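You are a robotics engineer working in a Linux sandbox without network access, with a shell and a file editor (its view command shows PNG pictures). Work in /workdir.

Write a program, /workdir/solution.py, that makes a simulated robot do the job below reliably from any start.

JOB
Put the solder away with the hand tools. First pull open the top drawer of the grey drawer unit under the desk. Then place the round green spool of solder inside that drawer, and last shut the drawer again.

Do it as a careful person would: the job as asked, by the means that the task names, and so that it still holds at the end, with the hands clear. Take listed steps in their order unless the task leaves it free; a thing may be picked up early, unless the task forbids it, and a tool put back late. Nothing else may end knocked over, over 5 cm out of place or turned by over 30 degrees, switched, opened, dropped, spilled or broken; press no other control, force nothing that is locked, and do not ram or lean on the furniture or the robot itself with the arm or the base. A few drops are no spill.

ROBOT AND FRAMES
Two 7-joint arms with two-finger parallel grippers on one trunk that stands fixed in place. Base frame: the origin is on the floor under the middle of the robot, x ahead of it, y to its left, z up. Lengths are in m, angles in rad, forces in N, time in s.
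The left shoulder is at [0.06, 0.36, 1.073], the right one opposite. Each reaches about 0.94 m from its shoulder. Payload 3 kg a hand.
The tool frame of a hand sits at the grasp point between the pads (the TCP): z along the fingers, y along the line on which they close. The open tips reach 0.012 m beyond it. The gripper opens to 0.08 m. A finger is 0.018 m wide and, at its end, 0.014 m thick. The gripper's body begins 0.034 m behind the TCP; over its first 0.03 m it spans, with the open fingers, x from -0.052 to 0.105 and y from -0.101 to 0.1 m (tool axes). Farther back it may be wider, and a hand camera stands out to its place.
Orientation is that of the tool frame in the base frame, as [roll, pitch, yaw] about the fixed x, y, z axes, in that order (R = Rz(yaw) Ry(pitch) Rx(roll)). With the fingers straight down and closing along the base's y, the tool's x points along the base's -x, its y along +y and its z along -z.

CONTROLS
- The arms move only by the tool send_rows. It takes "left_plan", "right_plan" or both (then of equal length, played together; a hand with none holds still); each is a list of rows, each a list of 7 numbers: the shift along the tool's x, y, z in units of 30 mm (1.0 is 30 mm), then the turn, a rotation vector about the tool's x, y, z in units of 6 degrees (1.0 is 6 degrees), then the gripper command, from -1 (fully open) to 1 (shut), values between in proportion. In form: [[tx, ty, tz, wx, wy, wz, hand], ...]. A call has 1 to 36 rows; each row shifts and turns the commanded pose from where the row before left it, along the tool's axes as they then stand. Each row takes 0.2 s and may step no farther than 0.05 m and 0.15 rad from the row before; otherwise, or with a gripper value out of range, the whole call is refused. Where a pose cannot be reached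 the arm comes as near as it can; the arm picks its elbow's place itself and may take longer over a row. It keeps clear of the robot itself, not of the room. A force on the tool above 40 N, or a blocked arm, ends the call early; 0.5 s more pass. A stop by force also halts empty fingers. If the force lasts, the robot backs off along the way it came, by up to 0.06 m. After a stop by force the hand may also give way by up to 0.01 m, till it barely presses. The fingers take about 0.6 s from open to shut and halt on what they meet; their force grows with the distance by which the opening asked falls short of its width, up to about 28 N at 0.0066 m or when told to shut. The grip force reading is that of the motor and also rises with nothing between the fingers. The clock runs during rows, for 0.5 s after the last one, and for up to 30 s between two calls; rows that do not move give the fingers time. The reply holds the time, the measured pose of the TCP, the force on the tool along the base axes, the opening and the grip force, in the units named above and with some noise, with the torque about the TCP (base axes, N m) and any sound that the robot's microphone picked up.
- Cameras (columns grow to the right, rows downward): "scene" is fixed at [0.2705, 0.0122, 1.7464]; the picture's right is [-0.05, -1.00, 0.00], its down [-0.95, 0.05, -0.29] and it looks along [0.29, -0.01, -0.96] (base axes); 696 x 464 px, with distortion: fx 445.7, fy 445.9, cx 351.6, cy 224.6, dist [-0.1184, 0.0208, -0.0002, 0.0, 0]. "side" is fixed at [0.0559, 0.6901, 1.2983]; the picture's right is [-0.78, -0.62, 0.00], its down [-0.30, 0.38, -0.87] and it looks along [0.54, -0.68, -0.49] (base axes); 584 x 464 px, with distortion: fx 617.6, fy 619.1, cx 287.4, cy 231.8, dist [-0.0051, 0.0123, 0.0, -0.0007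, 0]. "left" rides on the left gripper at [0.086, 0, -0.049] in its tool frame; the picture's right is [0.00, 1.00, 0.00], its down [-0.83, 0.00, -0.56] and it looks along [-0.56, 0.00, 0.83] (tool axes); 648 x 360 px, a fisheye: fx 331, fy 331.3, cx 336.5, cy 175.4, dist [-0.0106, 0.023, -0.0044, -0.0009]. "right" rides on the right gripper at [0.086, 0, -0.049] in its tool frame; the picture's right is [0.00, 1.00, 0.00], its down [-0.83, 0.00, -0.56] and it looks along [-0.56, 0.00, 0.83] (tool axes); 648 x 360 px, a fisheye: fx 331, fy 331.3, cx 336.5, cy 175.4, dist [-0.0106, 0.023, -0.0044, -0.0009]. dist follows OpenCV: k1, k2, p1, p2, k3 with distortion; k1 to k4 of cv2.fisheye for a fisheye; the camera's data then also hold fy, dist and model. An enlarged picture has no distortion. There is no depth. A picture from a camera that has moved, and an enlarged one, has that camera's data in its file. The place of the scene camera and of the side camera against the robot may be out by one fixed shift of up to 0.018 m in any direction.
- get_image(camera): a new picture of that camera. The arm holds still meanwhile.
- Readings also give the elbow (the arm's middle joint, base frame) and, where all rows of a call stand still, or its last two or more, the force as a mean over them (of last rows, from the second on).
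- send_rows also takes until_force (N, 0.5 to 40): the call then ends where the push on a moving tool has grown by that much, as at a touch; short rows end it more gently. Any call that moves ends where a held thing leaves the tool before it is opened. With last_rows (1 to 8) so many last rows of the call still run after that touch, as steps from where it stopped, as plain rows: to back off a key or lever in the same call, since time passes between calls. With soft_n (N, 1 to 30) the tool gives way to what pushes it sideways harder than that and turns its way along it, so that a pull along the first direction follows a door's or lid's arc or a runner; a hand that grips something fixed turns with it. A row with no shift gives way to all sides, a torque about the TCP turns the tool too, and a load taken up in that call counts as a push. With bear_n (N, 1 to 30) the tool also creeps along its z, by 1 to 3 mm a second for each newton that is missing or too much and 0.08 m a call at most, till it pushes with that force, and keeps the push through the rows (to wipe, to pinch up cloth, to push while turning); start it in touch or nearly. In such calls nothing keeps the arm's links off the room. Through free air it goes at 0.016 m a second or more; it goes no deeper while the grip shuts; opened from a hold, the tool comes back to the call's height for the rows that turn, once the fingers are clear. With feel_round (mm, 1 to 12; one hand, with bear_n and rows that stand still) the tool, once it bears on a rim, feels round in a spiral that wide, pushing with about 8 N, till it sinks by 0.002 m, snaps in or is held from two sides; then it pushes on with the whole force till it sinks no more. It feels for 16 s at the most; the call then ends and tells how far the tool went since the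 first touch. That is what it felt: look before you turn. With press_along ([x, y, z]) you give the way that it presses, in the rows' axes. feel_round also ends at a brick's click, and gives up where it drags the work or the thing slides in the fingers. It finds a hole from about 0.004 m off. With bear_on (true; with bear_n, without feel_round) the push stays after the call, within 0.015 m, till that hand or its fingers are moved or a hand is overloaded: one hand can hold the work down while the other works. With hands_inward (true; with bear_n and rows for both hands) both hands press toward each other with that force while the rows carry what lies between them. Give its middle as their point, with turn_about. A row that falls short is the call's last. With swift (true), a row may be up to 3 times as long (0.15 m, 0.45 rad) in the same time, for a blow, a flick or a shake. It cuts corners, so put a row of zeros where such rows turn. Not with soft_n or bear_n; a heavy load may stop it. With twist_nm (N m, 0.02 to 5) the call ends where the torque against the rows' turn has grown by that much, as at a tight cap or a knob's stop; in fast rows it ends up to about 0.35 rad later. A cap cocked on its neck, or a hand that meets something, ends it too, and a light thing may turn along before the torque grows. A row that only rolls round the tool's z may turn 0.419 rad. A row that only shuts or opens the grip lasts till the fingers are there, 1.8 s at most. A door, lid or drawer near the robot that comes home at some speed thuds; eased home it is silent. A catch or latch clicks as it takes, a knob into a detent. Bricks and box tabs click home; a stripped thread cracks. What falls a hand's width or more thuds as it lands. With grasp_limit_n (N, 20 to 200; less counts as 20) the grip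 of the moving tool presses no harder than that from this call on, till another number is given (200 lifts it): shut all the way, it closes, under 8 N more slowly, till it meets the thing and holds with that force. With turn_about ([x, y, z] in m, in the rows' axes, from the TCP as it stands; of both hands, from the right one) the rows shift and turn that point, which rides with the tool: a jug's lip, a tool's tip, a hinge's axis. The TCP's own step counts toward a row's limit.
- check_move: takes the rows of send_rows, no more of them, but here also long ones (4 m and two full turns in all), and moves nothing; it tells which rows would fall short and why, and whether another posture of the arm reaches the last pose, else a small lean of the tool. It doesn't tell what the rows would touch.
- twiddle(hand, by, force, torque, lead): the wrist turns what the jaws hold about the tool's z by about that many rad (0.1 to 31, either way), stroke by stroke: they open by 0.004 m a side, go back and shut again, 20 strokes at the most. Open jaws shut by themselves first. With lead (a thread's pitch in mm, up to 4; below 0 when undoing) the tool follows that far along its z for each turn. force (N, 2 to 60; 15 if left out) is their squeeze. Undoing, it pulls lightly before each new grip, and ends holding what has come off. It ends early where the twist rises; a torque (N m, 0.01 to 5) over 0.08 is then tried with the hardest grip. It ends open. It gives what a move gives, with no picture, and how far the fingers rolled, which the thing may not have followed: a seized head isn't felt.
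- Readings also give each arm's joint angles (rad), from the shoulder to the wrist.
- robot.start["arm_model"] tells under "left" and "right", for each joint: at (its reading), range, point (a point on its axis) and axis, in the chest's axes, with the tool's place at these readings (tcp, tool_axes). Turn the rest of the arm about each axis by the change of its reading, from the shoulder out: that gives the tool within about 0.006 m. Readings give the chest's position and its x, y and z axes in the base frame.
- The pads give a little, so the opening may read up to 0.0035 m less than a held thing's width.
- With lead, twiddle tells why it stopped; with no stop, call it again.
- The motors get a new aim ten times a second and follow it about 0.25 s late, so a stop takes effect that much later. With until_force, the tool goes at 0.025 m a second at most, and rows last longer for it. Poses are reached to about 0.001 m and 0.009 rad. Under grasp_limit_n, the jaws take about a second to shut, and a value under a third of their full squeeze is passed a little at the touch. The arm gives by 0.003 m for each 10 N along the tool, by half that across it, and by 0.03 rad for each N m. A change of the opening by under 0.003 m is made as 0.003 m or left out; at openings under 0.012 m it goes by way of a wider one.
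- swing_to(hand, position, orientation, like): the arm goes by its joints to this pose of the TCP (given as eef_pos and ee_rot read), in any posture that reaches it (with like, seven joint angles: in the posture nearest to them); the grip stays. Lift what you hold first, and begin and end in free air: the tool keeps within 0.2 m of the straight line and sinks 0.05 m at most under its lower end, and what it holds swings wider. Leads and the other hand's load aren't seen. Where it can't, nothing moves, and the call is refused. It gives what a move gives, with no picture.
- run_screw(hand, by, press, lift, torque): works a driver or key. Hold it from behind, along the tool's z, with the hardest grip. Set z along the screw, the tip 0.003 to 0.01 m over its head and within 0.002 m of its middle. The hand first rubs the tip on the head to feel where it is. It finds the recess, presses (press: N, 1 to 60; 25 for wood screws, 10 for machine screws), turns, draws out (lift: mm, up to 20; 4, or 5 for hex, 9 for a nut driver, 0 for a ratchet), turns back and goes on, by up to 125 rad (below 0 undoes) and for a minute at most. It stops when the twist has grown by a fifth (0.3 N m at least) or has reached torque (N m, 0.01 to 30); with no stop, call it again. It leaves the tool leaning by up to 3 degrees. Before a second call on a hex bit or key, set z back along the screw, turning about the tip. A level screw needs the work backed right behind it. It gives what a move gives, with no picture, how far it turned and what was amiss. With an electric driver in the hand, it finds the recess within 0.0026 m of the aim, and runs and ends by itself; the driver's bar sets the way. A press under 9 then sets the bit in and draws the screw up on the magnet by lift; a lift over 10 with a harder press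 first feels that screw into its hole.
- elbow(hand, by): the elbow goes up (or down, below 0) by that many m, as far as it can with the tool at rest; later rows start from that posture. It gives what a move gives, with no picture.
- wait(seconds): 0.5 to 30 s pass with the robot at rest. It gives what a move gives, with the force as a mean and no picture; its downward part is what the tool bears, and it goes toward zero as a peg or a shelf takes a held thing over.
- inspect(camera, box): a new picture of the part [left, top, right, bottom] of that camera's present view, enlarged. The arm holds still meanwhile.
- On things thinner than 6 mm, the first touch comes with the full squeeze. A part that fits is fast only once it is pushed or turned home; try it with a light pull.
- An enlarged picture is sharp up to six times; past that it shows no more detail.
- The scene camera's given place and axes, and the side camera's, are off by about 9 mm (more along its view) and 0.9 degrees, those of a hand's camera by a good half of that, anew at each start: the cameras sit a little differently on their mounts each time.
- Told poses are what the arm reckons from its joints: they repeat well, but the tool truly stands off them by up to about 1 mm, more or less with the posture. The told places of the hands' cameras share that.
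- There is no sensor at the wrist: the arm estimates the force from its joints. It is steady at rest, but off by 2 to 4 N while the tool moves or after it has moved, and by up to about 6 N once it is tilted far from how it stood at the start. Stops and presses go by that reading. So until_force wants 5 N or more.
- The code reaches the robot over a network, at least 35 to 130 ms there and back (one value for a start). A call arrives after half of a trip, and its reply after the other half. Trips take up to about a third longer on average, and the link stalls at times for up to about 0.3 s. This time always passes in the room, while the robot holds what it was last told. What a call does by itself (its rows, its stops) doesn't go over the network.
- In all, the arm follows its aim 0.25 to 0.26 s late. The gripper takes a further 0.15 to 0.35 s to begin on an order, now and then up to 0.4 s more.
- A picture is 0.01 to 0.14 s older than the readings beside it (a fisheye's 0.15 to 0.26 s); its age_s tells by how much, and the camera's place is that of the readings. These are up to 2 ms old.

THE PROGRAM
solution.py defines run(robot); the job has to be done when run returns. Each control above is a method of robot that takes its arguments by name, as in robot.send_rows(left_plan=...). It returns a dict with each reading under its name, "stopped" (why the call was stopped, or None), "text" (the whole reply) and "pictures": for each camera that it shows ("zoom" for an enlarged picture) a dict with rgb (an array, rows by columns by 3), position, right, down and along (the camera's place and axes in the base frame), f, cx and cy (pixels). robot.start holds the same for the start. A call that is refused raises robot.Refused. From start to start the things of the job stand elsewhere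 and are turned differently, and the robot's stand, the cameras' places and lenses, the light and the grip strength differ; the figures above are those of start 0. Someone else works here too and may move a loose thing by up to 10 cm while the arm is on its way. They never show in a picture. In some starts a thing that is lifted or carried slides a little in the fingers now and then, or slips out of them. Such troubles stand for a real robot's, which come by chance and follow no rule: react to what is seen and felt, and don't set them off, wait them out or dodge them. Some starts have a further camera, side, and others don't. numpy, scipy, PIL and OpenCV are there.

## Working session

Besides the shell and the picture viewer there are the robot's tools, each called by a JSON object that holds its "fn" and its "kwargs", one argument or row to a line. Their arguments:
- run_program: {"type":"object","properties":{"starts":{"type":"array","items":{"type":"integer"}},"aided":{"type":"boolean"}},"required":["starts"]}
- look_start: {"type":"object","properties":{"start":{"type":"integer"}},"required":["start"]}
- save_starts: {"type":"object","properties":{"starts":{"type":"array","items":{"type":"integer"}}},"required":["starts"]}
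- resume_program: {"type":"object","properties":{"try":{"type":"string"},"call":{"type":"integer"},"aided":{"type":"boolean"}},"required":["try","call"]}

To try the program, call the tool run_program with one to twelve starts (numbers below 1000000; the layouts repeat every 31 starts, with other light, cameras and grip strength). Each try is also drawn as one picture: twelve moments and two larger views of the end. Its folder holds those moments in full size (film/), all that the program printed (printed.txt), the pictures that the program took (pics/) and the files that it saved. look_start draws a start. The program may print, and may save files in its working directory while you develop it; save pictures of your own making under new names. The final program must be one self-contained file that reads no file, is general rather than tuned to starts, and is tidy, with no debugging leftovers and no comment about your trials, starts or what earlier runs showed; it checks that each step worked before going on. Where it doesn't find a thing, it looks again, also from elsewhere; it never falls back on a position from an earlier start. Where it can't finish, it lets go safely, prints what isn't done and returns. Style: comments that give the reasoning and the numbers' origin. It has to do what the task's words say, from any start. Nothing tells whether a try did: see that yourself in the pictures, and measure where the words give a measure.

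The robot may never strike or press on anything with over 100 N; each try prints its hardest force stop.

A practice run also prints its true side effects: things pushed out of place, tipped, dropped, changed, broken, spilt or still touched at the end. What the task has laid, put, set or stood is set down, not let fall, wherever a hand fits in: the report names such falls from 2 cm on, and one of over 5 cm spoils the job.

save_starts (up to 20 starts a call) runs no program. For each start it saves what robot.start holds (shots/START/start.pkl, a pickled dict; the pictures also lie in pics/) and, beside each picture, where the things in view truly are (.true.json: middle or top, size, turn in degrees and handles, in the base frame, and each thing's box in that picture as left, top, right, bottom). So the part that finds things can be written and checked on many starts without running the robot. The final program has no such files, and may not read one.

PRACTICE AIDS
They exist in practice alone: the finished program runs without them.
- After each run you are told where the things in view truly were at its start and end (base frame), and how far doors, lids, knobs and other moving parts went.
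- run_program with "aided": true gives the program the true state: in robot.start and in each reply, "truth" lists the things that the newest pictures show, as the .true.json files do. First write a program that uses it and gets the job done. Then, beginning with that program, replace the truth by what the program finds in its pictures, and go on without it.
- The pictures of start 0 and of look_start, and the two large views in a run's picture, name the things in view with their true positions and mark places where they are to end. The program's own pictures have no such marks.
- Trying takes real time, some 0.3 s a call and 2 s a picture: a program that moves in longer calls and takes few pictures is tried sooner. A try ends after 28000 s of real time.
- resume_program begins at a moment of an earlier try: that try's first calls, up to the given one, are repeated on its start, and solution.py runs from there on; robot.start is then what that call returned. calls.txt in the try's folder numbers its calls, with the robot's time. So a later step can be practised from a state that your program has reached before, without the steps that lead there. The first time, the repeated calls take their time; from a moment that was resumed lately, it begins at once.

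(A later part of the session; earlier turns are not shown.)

{"fn": "run_program", "kwargs": {
  "starts": [8010,8011,8012,8013,8014,8015,8016,8017,8018,8019,8020,8021]
}}

```text
start 8010: the program ran to its end; ended at 216 s after 98 calls; force stops 0; side effects: none; picture: runs/054_start8010/film.png
truly, at the start (base frame, m): top drawer unit drawer middle [0.661, 0.548, 0.523], slid to 0.0 (shut 0.0, open 0.415); solder spool middle [0.807, 0.334, 0.763], turned -22.0 degrees; blue pack minus lead middle [0.564, 0.809, 0.761]; flight pack middle [0.637, 0.757, 0.768], turned 139.0 degrees; blue pack plug middle [0.511, 0.839, 0.754], turned 69.0 degrees; blue pack plus lead middle [0.568, 0.816, 0.761]
truly, at the end (base frame, m): top drawer unit drawer middle [0.661, 0.548, 0.523], slid to -0.0 (shut 0.0, open 0.415); solder spool middle [0.708, 0.517, 0.495], turned 25.0 degrees
truly, parts that move: top drawer unit drawer slides from 0 (shut) to 415 (open) mm: 0 at the start, 0 to 371.8 on the way, -0 at the end; second drawer unit drawer slides from 0 (shut) to 415 (open) mm: 0 at the start, 0 to 0 on the way, 0 at the end; third drawer unit drawer slides from 0 (shut) to 415 (open) mm: 0 at the start, 0 to 0 on the way, 0 at the end; thrust stand throttle turns from 0 (shut) to 180 (open) degrees: 0 at the start, 0 to 0 on the way, 0 at the end
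Done: the spool is in the top drawer, and the drawer is shut.

start 8011: the program ran to its end; ended at 178 s after 83 calls; force stops 0; side effects: none; picture: runs/054_start8011/film.png
truly, at the start (base frame, m): top drawer unit drawer middle [0.855, -0.08, 0.523], slid to 0.0 (shut 0.0, open 0.415); solder spool middle [0.743, -0.128, 0.763], turned -62.0 degrees
truly, at the end (base frame, m): top drawer unit drawer middle [0.855, -0.08, 0.523], slid to -0.0 (shut 0.0, open 0.415); solder spool middle [0.868, -0.128, 0.495], turned -93.0 degrees
truly, parts that move: top drawer unit drawer slides from 0 (shut) to 415 (open) mm: 0 at the start, 0 to 369.1 on the way, -0 at the end; second drawer unit drawer slides from 0 (shut) to 415 (open) mm: 0 at the start, 0 to 0 on the way, 0 at the end; third drawer unit drawer slides from 0 (shut) to 415 (open) mm: 0 at the start, 0 to 0 on the way, 0 at the end
Done: the spool is in the top drawer, and the drawer is shut.

start 8012: the program ran to its end; ended at 208 s after 89 calls; force stops 0; side effects: none; picture: runs/054_start8012/film.png
truly, at the start (base frame, m): top drawer unit drawer middle [0.905, -0.03, 0.523], slid to 0.0 (shut 0.0, open 0.415); solder spool middle [0.841, -0.22, 0.763], turned -78.0 degrees
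truly, at the end (base frame, m): top drawer unit drawer middle [0.905, -0.03, 0.523], slid to -0.0 (shut 0.0, open 0.415); solder spool middle [0.92, -0.084, 0.495], turned -98.0 degrees
truly, parts that move: top drawer unit drawer slides from 0 (shut) to 415 (open) mm: 0 at the start, 0 to 371.6 on the way, -0 at the end; second drawer unit drawer slides from 0 (shut) to 415 (open) mm: 0 at the start, 0 to 0 on the way, 0 at the end; third drawer unit drawer slides from 0 (shut) to 415 (open) mm: 0 at the start, 0 to 0 on the way, 0 at the end; thrust stand throttle turns from 0 (shut) to 180 (open) degrees: 0 at the start, 0 to 0 on the way, 0 at the end
Done: the spool is in the top drawer, and the drawer is shut.

start 8013: the program ran to its end; ended at 184 s after 83 calls; force stops 0; side effects: none; picture: runs/054_start8013/film.png
truly, at the start (base frame, m): top drawer unit drawer middle [0.855, -0.03, 0.523], slid to 0.0 (shut 0.0, open 0.415); solder spool middle [0.842, -0.319, 0.763], turned 18.0 degrees; flight pack middle [0.986, 0.135, 0.768], turned 94.0 degrees; blue pack minus lead middle [0.971, 0.224, 0.761]; blue pack plus lead middle [0.978, 0.225, 0.761]; blue pack plug middle [0.955, 0.282, 0.754], turned 24.0 degrees; flight pack middle [0.96, -0.085, 0.768], turned -76.0 degrees; orange pack plus lead middle [0.958, 0.384, 0.761]; orange pack plug middle [0.991, 0.333, 0.754], turned -139.0 degrees; orange pack minus lead middle [0.965, 0.386, 0.761]
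truly, at the end (base frame, m): top drawer unit drawer middle [0.855, -0.03, 0.523], slid to -0.0 (shut 0.0, open 0.415); solder spool middle [0.865, -0.084, 0.495], turned -2.0 degrees
truly, parts that move: top drawer unit drawer slides from 0 (shut) to 415 (open) mm: 0 at the start, 0 to 370.4 on the way, -0 at the end; second drawer unit drawer slides from 0 (shut) to 415 (open) mm: 0 at the start, 0 to 0 on the way, 0 at the end; third drawer unit drawer slides from 0 (shut) to 415 (open) mm: 0 at the start, 0 to 0 on the way, 0 at the end; thrust stand throttle turns from 0 (shut) to 180 (open) degrees: 0 at the start, 0 to 0 on the way, 0 at the end
Done: the spool is in the top drawer, and the drawer is shut.

start 8014: the program ran to its end; ended at 178 s after 83 calls; force stops 0; side effects: none; picture: runs/054_start8014/film.png
truly, at the start (base frame, m): top drawer unit drawer middle [0.855, -0.08, 0.523], slid to 0.0 (shut 0.0, open 0.415); solder spool middle [0.718, -0.107, 0.763], turned -168.0 degrees; blue pack plug middle [0.955, 0.232, 0.754], turned 24.0 degrees; blue pack minus lead middle [0.971, 0.174, 0.761]; blue pack plus lead middle [0.978, 0.175, 0.761]
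truly, at the end (base frame, m): top drawer unit drawer middle [0.855, -0.08, 0.523], slid to -0.0 (shut 0.0, open 0.415); solder spool middle [0.872, -0.136, 0.495], turned 156.0 degrees
truly, parts that move: top drawer unit drawer slides from 0 (shut) to 415 (open) mm: 0 at the start, 0 to 371 on the way, -0 at the end; second drawer unit drawer slides from 0 (shut) to 415 (open) mm: 0 at the start, 0 to 0 on the way, 0 at the end; third drawer unit drawer slides from 0 (shut) to 415 (open) mm: 0 at the start, 0 to 0 on the way, 0 at the end
Done: the spool is in the top drawer, and the drawer is shut.

start 8015: the program ran to its end; ended at 278 s after 112 calls; force stops 0; side effects: none; picture: runs/054_start8015/film.png
truly, at the start (base frame, m): top drawer unit drawer middle [0.855, 0.02, 0.523], slid to 0.0 (shut 0.0, open 0.415); solder spool middle [0.852, -0.052, 0.763], turned 44.0 degrees; blue pack plug middle [0.955, 0.332, 0.754], turned 24.0 degrees; blue pack minus lead middle [0.971, 0.274, 0.761]; blue pack plus lead middle [0.978, 0.275, 0.761]; flight pack middle [0.986, 0.185, 0.768], turned 94.0 degrees; orange pack plus lead middle [0.958, 0.434, 0.761]
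truly, at the end (base frame, m): top drawer unit drawer middle [0.855, 0.02, 0.523], slid to -0.0 (shut 0.0, open 0.415); solder spool middle [0.866, -0.033, 0.495], turned 12.0 degrees
truly, parts that move: top drawer unit drawer slides from 0 (shut) to 415 (open) mm: 0 at the start, 0 to 371.9 on the way, -0 at the end; second drawer unit drawer slides from 0 (shut) to 415 (open) mm: 0 at the start, 0 to 0 on the way, 0 at the end; third drawer unit drawer slides from 0 (shut) to 415 (open) mm: 0 at the start, 0 to 0 on the way, 0 at the end
Done: the spool is in the top drawer, and the drawer is shut.

start 8016: the program ran to its end; ended at 160 s after 74 calls; force stops 0; side effects: none; picture: runs/054_start8016/film.png
truly, at the start (base frame, m): top drawer unit drawer middle [0.855, -0.03, 0.523], slid to 0.0 (shut 0.0, open 0.415); solder spool middle [0.702, -0.179, 0.763], turned 97.0 degrees; green pack plug middle [0.936, -0.227, 0.754], turned 132.0 degrees
truly, at the end (base frame, m): top drawer unit drawer middle [0.855, -0.03, 0.523], slid to -0.0 (shut 0.0, open 0.415); solder spool middle [0.868, -0.08, 0.495], turned 74.0 degrees
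truly, parts that move: top drawer unit drawer slides from 0 (shut) to 415 (open) mm: 0 at the start, 0 to 374.5 on the way, -0 at the end; second drawer unit drawer slides from 0 (shut) to 415 (open) mm: 0 at the start, 0 to 0 on the way, 0 at the end; third drawer unit drawer slides from 0 (shut) to 415 (open) mm: 0 at the start, 0 to 0 on the way, 0 at the end
Done: the spool is in the top drawer, and the drawer is shut.

start 8017: the program ran to its end; ended at 201 s after 85 calls; force stops 0; side effects: none; picture: runs/054_start8017/film.png
truly, at the start (base frame, m): top drawer unit drawer middle [0.905, -0.03, 0.523], slid to 0.0 (shut 0.0, open 0.415); solder spool middle [0.842, -0.013, 0.763], turned -166.0 degrees; green pack plug middle [0.986, -0.227, 0.754], turned 132.0 degrees
truly, at the end (base frame, m): top drawer unit drawer middle [0.905, -0.03, 0.523], slid to -0.0 (shut 0.0, open 0.415); solder spool middle [0.921, -0.081, 0.495], turned 161.0 degrees
truly, parts that move: top drawer unit drawer slides from 0 (shut) to 415 (open) mm: 0 at the start, 0 to 371 on the way, -0 at the end; second drawer unit drawer slides from 0 (shut) to 415 (open) mm: 0 at the start, 0 to 0 on the way, 0 at the end; third drawer unit drawer slides from 0 (shut) to 415 (open) mm: 0 at the start, 0 to 0 on the way, 0 at the end
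Done: the spool is in the top drawer, and the drawer is shut.

start 8018: the program ran to its end; ended at 159 s after 69 calls; force stops 0; side effects: none; picture: runs/054_start8018/film.png
truly, at the start (base frame, m): top drawer unit drawer middle [0.905, -0.03, 0.523], slid to 0.0 (shut 0.0, open 0.415); solder spool middle [0.786, -0.164, 0.763], turned 96.0 degrees
truly, at the end (base frame, m): top drawer unit drawer middle [0.905, -0.03, 0.523], slid to -0.0 (shut 0.0, open 0.415); solder spool middle [0.913, -0.08, 0.495], turned 70.0 degrees
truly, parts that move: top drawer unit drawer slides from 0 (shut) to 415 (open) mm: 0 at the start, 0 to 370.4 on the way, -0 at the end; second drawer unit drawer slides from 0 (shut) to 415 (open) mm: 0 at the start, 0 to 0 on the way, 0 at the end; third drawer unit drawer slides from 0 (shut) to 415 (open) mm: 0 at the start, 0 to 0 on the way, 0 at the end
Done: the spool is in the top drawer, and the drawer is shut.

start 8019: the program ran to its end; ended at 236 s after 95 calls; force stops 1, the hardest at 40 N; side effects: none; picture: runs/054_start8019/film.png
truly, at the start (base frame, m): top drawer unit drawer middle [0.905, 0.02, 0.523], slid to 0.0 (shut 0.0, open 0.415); solder spool middle [0.85, -0.265, 0.763], turned 14.0 degrees
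truly, at the end (base frame, m): top drawer unit drawer middle [0.905, 0.02, 0.523], slid to -0.0 (shut 0.0, open 0.415); solder spool middle [0.917, -0.03, 0.495], turned -10.0 degrees
truly, parts that move: top drawer unit drawer slides from 0 (shut) to 415 (open) mm: 0 at the start, 0 to 373.5 on the way, -0 at the end; second drawer unit drawer slides from 0 (shut) to 415 (open) mm: 0 at the start, 0 to 0 on the way, 0 at the end; third drawer unit drawer slides from 0 (shut) to 415 (open) mm: 0 at the start, 0 to 0 on the way, 0 at the end
Done: the spool is in the top drawer, and the drawer is shut.

start 8020: the program ran to its end; ended at 161 s after 73 calls; force stops 0; side effects: none; picture: runs/054_start8020/film.png
truly, at the start (base frame, m): top drawer unit drawer middle [0.855, -0.03, 0.523], slid to 0.0 (shut 0.0, open 0.415); solder spool middle [0.844, -0.318, 0.763], turned 104.0 degrees
truly, at the end (base frame, m): top drawer unit drawer middle [0.855, -0.03, 0.523], slid to -0.0 (shut 0.0, open 0.415); solder spool middle [0.869, -0.085, 0.495], turned 88.0 degrees
truly, parts that move: top drawer unit drawer slides from 0 (shut) to 415 (open) mm: 0 at the start, 0 to 371.1 on the way, -0 at the end; second drawer unit drawer slides from 0 (shut) to 415 (open) mm: 0 at the start, 0 to 0 on the way, 0 at the end; third drawer unit drawer slides from 0 (shut) to 415 (open) mm: 0 at the start, 0 to 0 on the way, 0 at the end; thrust stand throttle turns from 0 (shut) to 180 (open) degrees: 0 at the start, 0 to 0 on the way, 0 at the end
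Done: the spool is in the top drawer, and the drawer is shut.

start 8021: the program ran to its end; ended at 159 s after 71 calls; force stops 1, the hardest at 40 N; side effects: none; picture: runs/054_start8021/film.png
truly, at the start (base frame, m): top drawer unit drawer middle [0.905, -0.08, 0.523], slid to 0.0 (shut 0.0, open 0.415); solder spool middle [0.796, -0.247, 0.763], turned 57.0 degrees
truly, at the end (base frame, m): top drawer unit drawer middle [0.905, -0.08, 0.523], slid to -0.0 (shut 0.0, open 0.415); solder spool middle [0.915, -0.134, 0.495], turned 31.0 degrees
truly, parts that move: top drawer unit drawer slides from 0 (shut) to 415 (open) mm: 0 at the start, 0 to 371.6 on the way, -0 at the end; second drawer unit drawer slides from 0 (shut) to 415 (open) mm: 0 at the start, 0 to 0 on the way, 0 at the end; third drawer unit drawer slides from 0 (shut) to 415 (open) mm: 0 at the start, 0 to 0 on the way, 0 at the end; thrust stand throttle turns from 0 (shut) to 180 (open) degrees: 0 at the start, 0 to 0 on the way, 0 at the end
Done: the spool is in the top drawer, and the drawer is shut.
```

{"fn": "run_program", "kwargs": {
  "starts": [8022,8023,8024,8025,8026,8027,8028,8029,8030,8031,8032,8033]
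}}

```text
start 8022: the program ran to its end; ended at 238 s after 114 calls; force stops 0; side effects: none; picture: runs/055_start8022/film.png
truly, at the start (base frame, m): top drawer unit drawer middle [0.905, 0.02, 0.523], slid to 0.0 (shut 0.0, open 0.415); solder spool middle [0.861, 0.02, 0.763], turned 80.0 degrees; green pack plug middle [0.986, -0.177, 0.754], turned 132.0 degrees
truly, at the end (base frame, m): top drawer unit drawer middle [0.905, 0.02, 0.523], slid to -0.0 (shut 0.0, open 0.415); solder spool middle [0.918, -0.033, 0.495], turned 89.0 degrees
truly, parts that move: top drawer unit drawer slides from 0 (shut) to 415 (open) mm: 0 at the start, 0 to 374 on the way, -0 at the end; second drawer unit drawer slides from 0 (shut) to 415 (open) mm: 0 at the start, 0 to 0 on the way, 0 at the end; third drawer unit drawer slides from 0 (shut) to 415 (open) mm: 0 at the start, 0 to 0 on the way, 0 at the end
Done: the spool is in the top drawer, and the drawer is shut.

start 8023: the program ran to its end; ended at 198 s after 85 calls; force stops 0; side effects: none; picture: runs/055_start8023/film.png
truly, at the start (base frame, m): top drawer unit drawer middle [0.905, -0.08, 0.523], slid to 0.0 (shut 0.0, open 0.415); solder spool middle [0.9, -0.225, 0.763], turned 150.0 degrees; blue pack plug middle [1.005, 0.232, 0.754], turned 24.0 degrees; blue pack minus lead middle [1.021, 0.173, 0.761]; blue pack plus lead middle [1.028, 0.175, 0.761]; flight pack middle [1.036, 0.085, 0.768], turned 94.0 degrees; orange pack plus lead middle [1.008, 0.334, 0.761]; orange pack minus lead middle [1.015, 0.336, 0.761]; orange pack plug middle [1.041, 0.283, 0.754], turned -139.0 degrees
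truly, at the end (base frame, m): top drawer unit drawer middle [0.905, -0.08, 0.523], slid to -0.0 (shut 0.0, open 0.415); solder spool middle [0.917, -0.131, 0.495], turned 131.0 degrees
truly, parts that move: top drawer unit drawer slides from 0 (shut) to 415 (open) mm: 0 at the start, 0 to 371.6 on the way, -0 at the end; second drawer unit drawer slides from 0 (shut) to 415 (open) mm: 0 at the start, 0 to 0 on the way, 0 at the end; third drawer unit drawer slides from 0 (shut) to 415 (open) mm: 0 at the start, 0 to 0 on the way, 0 at the end; thrust stand throttle turns from 0 (shut) to 180 (open) degrees: 0 at the start, 0 to 0 on the way, 0 at the end; erase button slides from 0 (shut) to 1 (open) mm: -0 at the start, -0 to -0 on the way, -0 at the end
Done: the spool is in the top drawer, and the drawer is shut.

start 8024: the program ran to its end; ended at 172 s after 75 calls; force stops 0; side effects: none; picture: runs/055_start8024/film.png
truly, at the start (base frame, m): top drawer unit drawer middle [0.855, 0.02, 0.523], slid to 0.0 (shut 0.0, open 0.415); solder spool middle [0.701, -0.16, 0.763], turned 5.0 degrees; flight pack middle [0.986, 0.185, 0.768], turned 94.0 degrees; blue pack minus lead middle [0.971, 0.274, 0.761]; blue pack plus lead middle [0.978, 0.276, 0.761]; blue pack plug middle [0.955, 0.332, 0.754], turned 24.0 degrees; flight pack middle [0.96, -0.035, 0.768], turned -76.0 degrees
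truly, at the end (base frame, m): top drawer unit drawer middle [0.855, 0.02, 0.523], slid to -0.0 (shut 0.0, open 0.415); solder spool middle [0.864, -0.032, 0.495], turned -21.0 degrees
truly, parts that move: top drawer unit drawer slides from 0 (shut) to 415 (open) mm: 0 at the start, 0 to 371.9 on the way, -0 at the end; second drawer unit drawer slides from 0 (shut) to 415 (open) mm: 0 at the start, 0 to 0 on the way, 0 at the end; third drawer unit drawer slides from 0 (shut) to 415 (open) mm: 0 at the start, 0 to 0 on the way, 0 at the end
Done: the spool is in the top drawer, and the drawer is shut.

start 8025: the program ran to its end; ended at 190 s after 85 calls; force stops 0; side effects: none; picture: runs/055_start8025/film.png
truly, at the start (base frame, m): top drawer unit drawer middle [0.905, -0.08, 0.523], slid to 0.0 (shut 0.0, open 0.415); solder spool middle [0.809, -0.328, 0.763], turned -175.0 degrees
truly, at the end (base frame, m): top drawer unit drawer middle [0.905, -0.08, 0.523], slid to -0.0 (shut 0.0, open 0.415); solder spool middle [0.917, -0.133, 0.495], turned 167.0 degrees
truly, parts that move: top drawer unit drawer slides from 0 (shut) to 415 (open) mm: 0 at the start, 0 to 373.6 on the way, -0 at the end; second drawer unit drawer slides from 0 (shut) to 415 (open) mm: 0 at the start, 0 to 0 on the way, 0 at the end; third drawer unit drawer slides from 0 (shut) to 415 (open) mm: 0 at the start, 0 to 0 on the way, 0 at the end
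Done: the spool is in the top drawer, and the drawer is shut.

start 8026: the program ran to its end; ended at 163 s after 69 calls; force stops 0; side effects: none; picture: runs/055_start8026/film.png
truly, at the start (base frame, m): top drawer unit drawer middle [0.905, -0.08, 0.523], slid to 0.0 (shut 0.0, open 0.415); solder spool middle [0.773, -0.292, 0.763], turned -129.0 degrees
truly, at the end (base frame, m): top drawer unit drawer middle [0.905, -0.08, 0.523], slid to -0.0 (shut 0.0, open 0.415); solder spool middle [0.918, -0.146, 0.495], turned 145.0 degrees
truly, parts that move: top drawer unit drawer slides from 0 (shut) to 415 (open) mm: 0 at the start, 0 to 370.9 on the way, -0 at the end; second drawer unit drawer slides from 0 (shut) to 415 (open) mm: 0 at the start, 0 to 0 on the way, 0 at the end; third drawer unit drawer slides from 0 (shut) to 415 (open) mm: 0 at the start, 0 to 0 on the way, 0 at the end
Done: the spool is in the top drawer, and the drawer is shut.

start 8027: the program ran to its end; ended at 181 s after 83 calls; force stops 0; side effects: none; picture: runs/055_start8027/film.png
truly, at the start (base frame, m): top drawer unit drawer middle [0.855, -0.08, 0.523], slid to 0.0 (shut 0.0, open 0.415); solder spool middle [0.72, -0.354, 0.763], turned -26.0 degrees; flight pack middle [0.986, 0.085, 0.768], turned 94.0 degrees; blue pack minus lead middle [0.971, 0.174, 0.761]; flight pack middle [0.96, -0.135, 0.768], turned -76.0 degrees; blue pack plus lead middle [0.978, 0.175, 0.761]
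truly, at the end (base frame, m): top drawer unit drawer middle [0.855, -0.08, 0.523], slid to -0.0 (shut 0.0, open 0.415); solder spool middle [0.868, -0.133, 0.495], turned -39.0 degrees
truly, parts that move: top drawer unit drawer slides from 0 (shut) to 415 (open) mm: 0 at the start, 0 to 371.3 on the way, -0 at the end; second drawer unit drawer slides from 0 (shut) to 415 (open) mm: 0 at the start, 0 to 0 on the way, 0 at the end; third drawer unit drawer slides from 0 (shut) to 415 (open) mm: 0 at the start, 0 to 0 on the way, 0 at the end
Done: the spool is in the top drawer, and the drawer is shut.

start 8028: the program ran to its end; ended at 153 s after 69 calls; force stops 0; side effects: none; picture: runs/055_start8028/film.png
truly, at the start (base frame, m): top drawer unit drawer middle [0.855, -0.03, 0.523], slid to 0.0 (shut 0.0, open 0.415); solder spool middle [0.7, -0.211, 0.763], turned -95.0 degrees
truly, at the end (base frame, m): top drawer unit drawer middle [0.855, -0.03, 0.523], slid to -0.0 (shut 0.0, open 0.415); solder spool middle [0.869, -0.084, 0.495], turned -118.0 degrees
truly, parts that move: top drawer unit drawer slides from 0 (shut) to 415 (open) mm: 0 at the start, 0 to 368.3 on the way, -0 at the end; second drawer unit drawer slides from 0 (shut) to 415 (open) mm: 0 at the start, 0 to 0 on the way, 0 at the end; third drawer unit drawer slides from 0 (shut) to 415 (open) mm: 0 at the start, 0 to 0 on the way, 0 at the end
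Done: the spool is in the top drawer, and the drawer is shut.

start 8029: the program ran to its end; ended at 267 s after 113 calls; force stops 0; side effects: none; picture: runs/055_start8029/film.png
truly, at the start (base frame, m): top drawer unit drawer middle [0.905, -0.03, 0.523], slid to 0.0 (shut 0.0, open 0.415); solder spool middle [0.822, 0.005, 0.763], turned -99.0 degrees
truly, at the end (base frame, m): top drawer unit drawer middle [0.905, -0.03, 0.523], slid to -0.0 (shut 0.0, open 0.415); solder spool middle [0.915, -0.084, 0.495], turned -89.0 degrees
truly, parts that move: top drawer unit drawer slides from 0 (shut) to 415 (open) mm: 0 at the start, 0 to 369.2 on the way, -0 at the end; second drawer unit drawer slides from 0 (shut) to 415 (open) mm: 0 at the start, 0 to 0 on the way, 0 at the end; third drawer unit drawer slides from 0 (shut) to 415 (open) mm: 0 at the start, 0 to 0 on the way, 0 at the end
Done: the spool is in the top drawer, and the drawer is shut.

start 8030: the program ran to its end; ended at 178 s after 82 calls; force stops 0; side effects: none; picture: runs/055_start8030/film.png
truly, at the start (base frame, m): top drawer unit drawer middle [0.905, -0.03, 0.523], slid to 0.0 (shut 0.0, open 0.415); solder spool middle [0.753, -0.069, 0.763], turned -121.0 degrees
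truly, at the end (base frame, m): top drawer unit drawer middle [0.905, -0.03, 0.523], slid to -0.0 (shut 0.0, open 0.415); solder spool middle [0.915, -0.079, 0.495], turned -154.0 degrees
truly, parts that move: top drawer unit drawer slides from 0 (shut) to 415 (open) mm: 0 at the start, 0 to 371.4 on the way, -0 at the end; second drawer unit drawer slides from 0 (shut) to 415 (open) mm: 0 at the start, 0 to 0 on the way, 0 at the end; third drawer unit drawer slides from 0 (shut) to 415 (open) mm: 0 at the start, 0 to 0 on the way, 0 at the end
Done: the spool is in the top drawer, and the drawer is shut.

start 8031: the program ran to its end; ended at 164 s after 71 calls; force stops 0; side effects: none; picture: runs/055_start8031/film.png
truly, at the start (base frame, m): top drawer unit drawer middle [0.905, 0.02, 0.523], slid to 0.0 (shut 0.0, open 0.415); solder spool middle [0.819, -0.216, 0.763], turned -146.0 degrees
truly, at the end (base frame, m): top drawer unit drawer middle [0.905, 0.02, 0.523], slid to -0.0 (shut 0.0, open 0.415); solder spool middle [0.918, -0.038, 0.495], turned -167.0 degrees
truly, parts that move: top drawer unit drawer slides from 0 (shut) to 415 (open) mm: 0 at the start, 0 to 371.9 on the way, -0 at the end; second drawer unit drawer slides from 0 (shut) to 415 (open) mm: 0 at the start, 0 to 0 on the way, 0 at the end; third drawer unit drawer slides from 0 (shut) to 415 (open) mm: 0 at the start, 0 to 0 on the way, 0 at the end
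Done: the spool is in the top drawer, and the drawer is shut.

start 8032: the program ran to its end; ended at 199 s after 85 calls; force stops 0; side effects: none; picture: runs/055_start8032/film.png
truly, at the start (base frame, m): top drawer unit drawer middle [0.855, 0.02, 0.523], slid to 0.0 (shut 0.0, open 0.415); solder spool middle [0.813, 0.038, 0.763], turned -161.0 degrees
truly, at the end (base frame, m): top drawer unit drawer middle [0.855, 0.02, 0.523], slid to -0.0 (shut 0.0, open 0.415); solder spool middle [0.868, -0.035, 0.495], turned -148.0 degrees
truly, parts that move: top drawer unit drawer slides from 0 (shut) to 415 (open) mm: 0 at the start, 0 to 372.8 on the way, -0 at the end; second drawer unit drawer slides from 0 (shut) to 415 (open) mm: 0 at the start, 0 to 0 on the way, 0 at the end; third drawer unit drawer slides from 0 (shut) to 415 (open) mm: 0 at the start, 0 to 0 on the way, 0 at the end
Done: the spool is in the top drawer, and the drawer is shut.

start 8033: the program ran to its end; ended at 164 s after 71 calls; force stops 0; side effects: none; picture: runs/055_start8033/film.png
truly, at the start (base frame, m): top drawer unit drawer middle [0.905, 0.02, 0.523], slid to 0.0 (shut 0.0, open 0.415); solder spool middle [0.76, -0.093, 0.763], turned 144.0 degrees
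truly, at the end (base frame, m): top drawer unit drawer middle [0.905, 0.02, 0.523], slid to -0.0 (shut 0.0, open 0.415); solder spool middle [0.92, -0.037, 0.495], turned 114.0 degrees
truly, parts that move: top drawer unit drawer slides from 0 (shut) to 415 (open) mm: 0 at the start, 0 to 371.9 on the way, -0 at the end; second drawer unit drawer slides from 0 (shut) to 415 (open) mm: 0 at the start, 0 to 0 on the way, 0 at the end; third drawer unit drawer slides from 0 (shut) to 415 (open) mm: 0 at the start, 0 to 0 on the way, 0 at the end
Done: the spool is in the top drawer, and the drawer is shut.
```

```bash
cd /workdir && cmp solution.py final_v4.py && echo same && wc -l solution.py && ls -d runs/05[345]_* | wc -l && grep -c ' wait' runs/05[345]_*/calls.txt
```

```text
same
1171 solution.py
36
runs/053_start7007/calls.txt:0
runs/053_start7018/calls.txt:0
runs/053_start8000/calls.txt:0
runs/053_start8001/calls.txt:0
runs/053_start8002/calls.txt:0
runs/053_start8003/calls.txt:0
runs/053_start8004/calls.txt:0
runs/053_start8005/calls.txt:0
runs/053_start8006/calls.txt:0
runs/053_start8007/calls.txt:0
runs/053_start8008/calls.txt:0
runs/053_start8009/calls.txt:0
runs/054_start8010/calls.txt:2
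runs/054_start8011/calls.txt:1
runs/054_start8012/calls.txt:0
runs/054_start8013/calls.txt:1
runs/054_start8014/calls.txt:1
runs/054_start8015/calls.txt:3
runs/054_start8016/calls.txt:0
runs/054_start8017/calls.txt:0
runs/054_start8018/calls.txt:0
runs/054_start8019/calls.txt:0
runs/054_start8020/calls.txt:0
runs/054_start8021/calls.txt:0
runs/055_start8022/calls.txt:2
runs/055_start8023/calls.txt:0
runs/055_start8024/calls.txt:0
runs/055_start8025/calls.txt:1
runs/055_start8026/calls.txt:0
runs/055_start8027/calls.txt:1
runs/055_start8028/calls.txt:0
runs/055_start8029/calls.txt:2
runs/055_start8030/calls.txt:1
runs/055_start8031/calls.txt:0
runs/055_start8032/calls.txt:0
runs/055_start8033/calls.txt:0
```

```bash
cd /workdir && for d in runs/05[345]_*; do echo "== $d: $(tr '\n' '|' < $d/printed.txt | cut -c1-400)"; done
```

```text
== runs/053_start7007: Done: the spool is in the top drawer, and the drawer is shut.|
== runs/053_start7018: Done: the spool is in the top drawer, and the drawer is shut.|
== runs/053_start8000: Done: the spool is in the top drawer, and the drawer is shut.|
== runs/053_start8001: Done: the spool is in the top drawer, and the drawer is shut.|
== runs/053_start8002: Done: the spool is in the top drawer, and the drawer is shut.|
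== runs/053_start8003: Done: the spool is in the top drawer, and the drawer is shut.|
== runs/053_start8004: Done: the spool is in the top drawer, and the drawer is shut.|
== runs/053_start8005: Done: the spool is in the top drawer, and the drawer is shut.|
== runs/053_start8006: Done: the spool is in the top drawer, and the drawer is shut.|
== runs/053_start8007: Done: the spool is in the top drawer, and the drawer is shut.|
== runs/053_start8008: Done: the spool is in the top drawer, and the drawer is shut.|
== runs/053_start8009: Done: the spool is in the top drawer, and the drawer is shut.|
== runs/054_start8010: Done: the spool is in the top drawer, and the drawer is shut.|
== runs/054_start8011: Done: the spool is in the top drawer, and the drawer is shut.|
== runs/054_start8012: Done: the spool is in the top drawer, and the drawer is shut.|
== runs/054_start8013: Done: the spool is in the top drawer, and the drawer is shut.|
== runs/054_start8014: Done: the spool is in the top drawer, and the drawer is shut.|
== runs/054_start8015: Done: the spool is in the top drawer, and the drawer is shut.|
== runs/054_start8016: Done: the spool is in the top drawer, and the drawer is shut.|
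== runs/054_start8017: Done: the spool is in the top drawer, and the drawer is shut.|
== runs/054_start8018: Done: the spool is in the top drawer, and the drawer is shut.|
== runs/054_start8019: Done: the spool is in the top drawer, and the drawer is shut.|
== runs/054_start8020: Done: the spool is in the top drawer, and the drawer is shut.|
== runs/054_start8021: Done: the spool is in the top drawer, and the drawer is shut.|
== runs/055_start8022: Done: the spool is in the top drawer, and the drawer is shut.|
== runs/055_start8023: Done: the spool is in the top drawer, and the drawer is shut.|
== runs/055_start8024: Done: the spool is in the top drawer, and the drawer is shut.|
== runs/055_start8025: Done: the spool is in the top drawer, and the drawer is shut.|
== runs/055_start8026: Done: the spool is in the top drawer, and the drawer is shut.|
== runs/055_start8027: Done: the spool is in the top drawer, and the drawer is shut.|
== runs/055_start8028: Done: the spool is in the top drawer, and the drawer is shut.|
== runs/055_start8029: Done: the spool is in the top drawer, and the drawer is shut.|
== runs/055_start8030: Done: the spool is in the top drawer, and the drawer is shut.|
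== runs/055_start8031: Done: the spool is in the top drawer, and the drawer is shut.|
== runs/055_start8032: Done: the spool is in the top drawer, and the drawer is shut.|
== runs/055_start8033: Done: the spool is in the top drawer, and the drawer is shut.|
```

```bash
cd /workdir && grep -n 'wait' solution.py; echo; for s in 054_start8010 054_start8015 054_start8011; do echo "== $s"; grep -n -B4 -A2 ' wait' runs/$s/calls.txt | cut -c1-220; done; ls runs/054_start8019
```

```text
610:        self.opening = self.held = self.robot.wait(seconds=0.6)[self.name + "_width"]

== 054_start8010
35-35 78.8 s send_rows
36-36 80.9 s send_rows
37-37 82.1 s send_rows
38-38 84.8 s send_rows
39:39 86.0 s wait
40-40 89.4 s send_rows
41-41 91.2 s send_rows
--
48-48 99.9 s get_image
49-49 103.4 s send_rows
50-50 105.3 s send_rows
51-51 106.5 s send_rows
52:52 107.7 s wait
53-53 111.3 s send_rows
54-54 113.2 s send_rows
== 054_start8015
35-35 86.8 s get_image
36-36 90.3 s send_rows
37-37 92.3 s send_rows
38-38 93.7 s send_rows
39:39 95.0 s wait
40-40 102.7 s send_rows
41-41 104.4 s send_rows
--
49-49 124.1 s send_rows
50-50 126.3 s send_rows
51-51 127.5 s send_rows
52-52 128.1 s send_rows
53:53 129.6 s wait
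54-54 137.3 s send_rows
55-55 139.0 s send_rows
--
63-63 158.7 s send_rows
64-64 160.7 s send_rows
65-65 161.9 s send_rows
66-66 163.8 s send_rows
67:67 165.1 s wait
68-68 172.8 s send_rows
69-69 174.7 s send_rows
== 054_start8011
35-35 76.7 s send_rows
36-36 78.8 s send_rows
37-37 79.9 s send_rows
38-38 80.7 s send_rows
39:39 81.9 s wait
40-40 85.4 s send_rows
41-41 87.0 s send_rows
calls.txt
film
film.png
pics
printed.txt
solution.py
```

```bash
cd /workdir && for s in 054_start8019 054_start8021; do echo "== $s"; cut -c1-200 runs/$s/calls.txt; done
```

```text
== 054_start8019
1 4.4 s send_rows
2 7.1 s send_rows
3 7.2 s get_image
4 12.3 s send_rows
5 13.9 s send_rows
6 17.2 s swing_to
7 17.4 s check_move
8 20.4 s send_rows
9 22.3 s send_rows
10 24.8 s send_rows
11 27.2 s send_rows
12 30.4 s send_rows
13 32.2 s send_rows
14 33.7 s send_rows
15 36.8 s send_rows
16 40.2 s swing_to
17 43.0 s send_rows
18 44.7 s send_rows
19 44.8 s get_image
20 49.7 s send_rows
21 52.5 s send_rows
22 55.3 s send_rows
23 57.4 s send_rows
24 61.2 s send_rows
25 62.3 s send_rows
26 65.6 s send_rows
27 67.2 s send_rows
28 67.4 s get_image
29 70.9 s send_rows
30 71.0 s get_image
31 77.5 s send_rows
32 84.7 s send_rows
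33 84.8 s get_image
34 86.9 s send_rows
35 87.0 s get_image
36 94.4 s send_rows
37 94.6 s get_image
38 98.3 s send_rows
39 98.5 s get_image
40 108.3 s send_rows
41 108.5 s get_image
42 110.5 s send_rows
43 110.6 s get_image
44 114.1 s send_rows
45 116.1 s send_rows
46 117.3 s send_rows
47 118.9 s send_rows
48 121.5 s send_rows
49 123.0 s send_rows
50 124.5 s send_rows
51 132.1 s send_rows
52 133.3 s send_rows
53 133.4 s get_image
54 137.0 s send_rows
55 137.1 s get_image
56 139.9 s send_rows
57 140.0 s get_image
58 141.9 s send_rows
59 142.1 s get_image
60 145.6 s send_rows
61 147.6 s send_rows
62 148.8 s send_rows
63 155.8 s send_rows
64 162.0 s send_rows
65 163.3 s send_rows
66 164.7 s send_rows
67 168.6 s send_rows
68 170.0 s send_rows
69 170.2 s get_image
70 172.0 s send_rows
71 175.2 s send_rows
72 178.1 s send_rows
73 179.9 s send_rows
74 184.3 s send_rows
75 185.3 s send_rows
76 188.6 s send_rows
77 190.2 s send_rows
78 190.4 s get_image
79 194.5 s send_rows
80 197.9 s send_rows
81 202.9 s send_rows
82 206.2 s swing_to
83 206.4 s check_move
84 209.4 s send_rows
85 210.9 s send_rows
86 212.9 s send_rows
87 215.1 s send_rows
88 218.2 s send_rows
89 221.1 s send_rows
90 224.1 s send_rows
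91 227.5 s swing_to
92 229.9 s send_rows
93 231.7 s send_rows
94 231.9 s get_image
95 235.6 s send_rows
== 054_start8021
1 5.4 s send_rows
2 8.0 s send_rows
3 8.0 s get_image
4 12.9 s send_rows
5 14.3 s send_rows
6 18.1 s swing_to
7 18.1 s check_move
8 21.1 s send_rows
9 22.9 s send_rows
10 25.2 s send_rows
11 27.0 s send_rows
12 30.2 s send_rows
13 31.8 s send_rows
14 33.1 s send_rows
15 36.1 s send_rows
16 39.9 s swing_to
17 42.4 s send_rows
18 44.0 s send_rows
19 44.0 s get_image
20 47.0 s send_rows
21 49.8 s send_rows
22 52.6 s send_rows
23 54.6 s send_rows
24 58.3 s send_rows
25 59.1 s send_rows
26 62.3 s send_rows
27 64.3 s send_rows
28 64.4 s get_image
29 67.9 s send_rows
30 67.9 s get_image
31 70.7 s send_rows
32 70.8 s get_image
33 72.7 s send_rows
34 72.8 s get_image
35 74.5 s send_rows
36 74.5 s get_image
37 78.0 s send_rows
38 79.8 s send_rows
39 81.0 s send_rows
40 88.3 s send_rows
41 94.4 s send_rows
42 95.7 s send_rows
43 97.1 s send_rows
44 100.9 s send_rows
45 102.3 s send_rows
46 102.3 s get_image
47 104.4 s send_rows
48 107.6 s send_rows
49 110.3 s send_rows
50 112.3 s send_rows
51 116.7 s send_rows
52 117.4 s send_rows
53 120.7 s send_rows
54 122.7 s send_rows
55 122.7 s get_image
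56 124.9 s send_rows
57 126.5 s send_rows
58 130.3 s swing_to
59 130.3 s check_move
60 133.3 s send_rows
61 134.7 s send_rows
62 136.7 s send_rows
63 138.8 s send_rows
64 141.4 s send_rows
65 144.2 s send_rows
66 147.1 s send_rows
67 150.9 s swing_to
68 153.1 s send_rows
69 155.0 s send_rows
70 155.1 s get_image
71 158.6 s send_rows
```

```bash
cd /workdir && sed -n 540,680p solution.py
```

```text
    def view_of(self, picture):
        if self.mount is None and self.opening > 0.07:    # wide fingers give the best scale
            self.mount = find_mount(View(picture), self.tcp, self.tool, self.opening)
        return hand_view(picture, self.tcp, self.tool, self.opening, self.mount)

    def look(self):
        return self.view_of(self.robot.get_image(camera=self.name)["pictures"][self.name])

    def bearing(self, point):
        """The yaw at which a point lies from the shoulder."""
        dx, dy, _ = point - self.chain.shoulder
        return np.arctan2(dy, dx)

    def shortfall(self, tcp, tool):
        """How far a pose has to be drawn toward the shoulder to be in reach; below zero if it is too near."""
        backs = span(0.2, 0.002)
        ease = self.chain.ease(tcp - np.outer(backs, heading(self.bearing(tcp))), [tool] * len(backs))
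        return min(backs[ease > JOINT_ROOM], key=abs, default=np.inf)

    def drawn_in(self, tcp, tool):
        """The pose itself if it is in reach, or else the nearest on its bearing that is."""
        return tcp - min(self.shortfall(tcp, tool), 0.2) * heading(self.bearing(tcp)), tool

    def path(self, poses, speed):
        """Poses a row apart along straight legs. Each leg eases in and out, so its corners aren't cut
        and nothing in the drawer is set rolling."""
        def leg(start, start_tool, end, turn):
            seconds = max(np.linalg.norm(end - start) / speed, np.linalg.norm(turn) / TURN_SPEED)
            rows = int(np.ceil(seconds / ROW_TIME)) + (seconds > ROW_TIME) + (seconds == 0)
            pace = np.minimum(np.minimum(np.arange(1, rows + 1), np.arange(rows, 0, -1)), 2) / 2
            return [(start + (end - start) * share, start_tool @ Rotation.from_rotvec(turn * share).as_matrix())
                    for share in np.cumsum(pace) / pace.sum()]

        path = [(self.tcp, self.tool)]
        for end, end_tool in poses:
            turn = Rotation.from_matrix(path[-1][1].T @ end_tool).as_rotvec()
            angle = np.linalg.norm(turn)
            ways = [leg(*path[-1], end, turn)]
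            if angle > 1.0:    # the wrist may run out of travel on the short way round
                ways.append(leg(*path[-1], end, turn * (1 - 2 * np.pi / angle)))
                ways.sort(key=lambda way: self.chain.cramped(self.posture, path + way))
            path += ways[0]
        return path[1:]

    def plan(self, path):
        """The argument of send_rows that leads from the present pose through the path."""
        grip = float(1 - 2 * self.asked_opening / FULLY_OPEN)
        rows = [[*(tool.T @ (end - start) / ROW_SHIFT).tolist(),
                 *(Rotation.from_matrix(tool.T @ end_tool).as_rotvec() / ROW_TURN).tolist(), grip]
                for (start, tool), (end, end_tool) in zip([(self.tcp, self.tool), *path], path)]
        return {self.name + "_plan": rows}

    def is_at(self, tcp, tool):
        # Several times the 1 mm and 0.009 rad to which poses are reached.
        return (np.linalg.norm(tcp - self.tcp) < 0.005
                and Rotation.from_matrix(self.tool.T @ tool).magnitude() < 0.04)

    def follow(self, path, **options):
        """Sends a path in as many calls as it takes, but no farther once the hand is off it."""
        self.parked = False
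        for first in range(0, len(path), ROWS_A_CALL):
            part = path[first:first + ROWS_A_CALL]
            self.read(self.robot.send_rows(**self.plan(part), **options))
            if self.opening < self.held - 0.003:    # about what the pads give
                self.confirm_hold()
            if self.stopped or not self.is_at(*part[-1]):
                break

    def confirm_hold(self):
        """The fingers have come closer. Empty ones shut all the way within 0.6 s."""
        self.opening = self.held = self.robot.wait(seconds=0.6)[self.name + "_width"]
        if self.held < 0.005:
            self.held = 0.0
            raise Dropped(f"the {self.name} hand lost its hold")

    def can_follow(self, *poses):
        """Asks the robot, which also knows its own body's shape."""
        return "fall short" not in self.robot.check_move(**self.plan(poses))["text"]

    def glide(self, *poses, speed=BRISK):
        """Goes through the poses, and makes sure that it got to the last."""
        self.follow(self.path(poses, speed))
        if "held thing left" in self.stopped:    # the robot may tell of a loss a move later than the fingers do
            self.follow(self.path(poses, speed))
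        # Only a small remainder is safe to make good in a straight line.
        if not (self.stopped or self.is_at(*poses[-1])) and np.linalg.norm(poses[-1][0] - self.tcp) < 0.02:
            self.follow(self.path(poses[-1:], speed))
        if not self.is_at(*poses[-1]):
            raise Blocked(f"the {self.name} hand fell short of its aim ({self.stopped or 'out of reach'})")

    def shift(self, by):
        self.glide((self.tcp + by, self.tool), speed=STEADY)

    def feel(self, tcp, force, speed=GENTLE):
        """Goes slowly toward a place till the push has grown by force. Tells whether it ended early."""
        self.follow(self.path([(tcp, self.tool)], speed), until_force=force)
        return bool(self.stopped)

    def swing(self, tcp, tool, posture):
        self.parked = False
        self.read(self.robot.swing_to(hand=self.name, position=tcp.tolist(), like=posture.tolist(),
                                      orientation=Rotation.from_matrix(tool).as_euler("xyz").tolist()))
        if not self.is_at(tcp, tool):
            raise Blocked(f"the {self.name} arm could not change its posture ({self.stopped})")

    def rise(self, height):
        """Straight up, as far as the wrist's travel allows. The rest is a turn of the whole arm about the
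        shoulder, which asks nothing of the wrist, but also carries the hand a little outward."""
        with suppress(Blocked):
            self.shift(UP * max(height - self.tcp[2], 0.0))
        if self.tcp[2] < DESK_TOP:
            raise Blocked(f"the {self.name} hand is stuck below the desk's top")
        if self.tcp[2] < height - 0.01:
            arm = self.tcp - self.chain.shoulder
            angle = (height - self.tcp[2]) / np.linalg.norm(arm[:2])
            turn = Rotation.from_rotvec(angle * unit_vector(np.cross(arm, UP))).as_matrix()
            self.glide((self.chain.shoulder + turn @ arm, turn @ self.tool), speed=STEADY)

    def unflip(self):
        """A leaning hand may pass a straight wrist and come out flipped or at the end of a joint's travel;
        only a swing undoes that. Tells whether there was need."""
        wrist_room = np.minimum(self.posture - self.chain.low, self.chain.high - self.posture)[4:].min()
        if abs(self.posture[4]) < FLIPPED and wrist_room > JOINT_ROOM:
            return False
        self.rise(TURNING_HEIGHT)
        yaw = self.bearing(self.tcp)
        middle_reach = self.chain.shoulder + 0.6 * heading(yaw)
        self.swing(np.append(middle_reach[:2], TURNING_HEIGHT), upright(yaw), self.chain.home)
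        return True

    def travel(self, tcp, tool):
        """Straight up to a free height, across, and straight down."""
        def go():
            here, there = (np.append(place[:2], max(place[2], TRAVEL_HEIGHT)) for place in (self.tcp, tcp))
            self.glide((here, self.tool), (there, tool), (tcp, tool))

        self.unflip()
        try:
            go()
        except Blocked:
            if not self.unflip():
```

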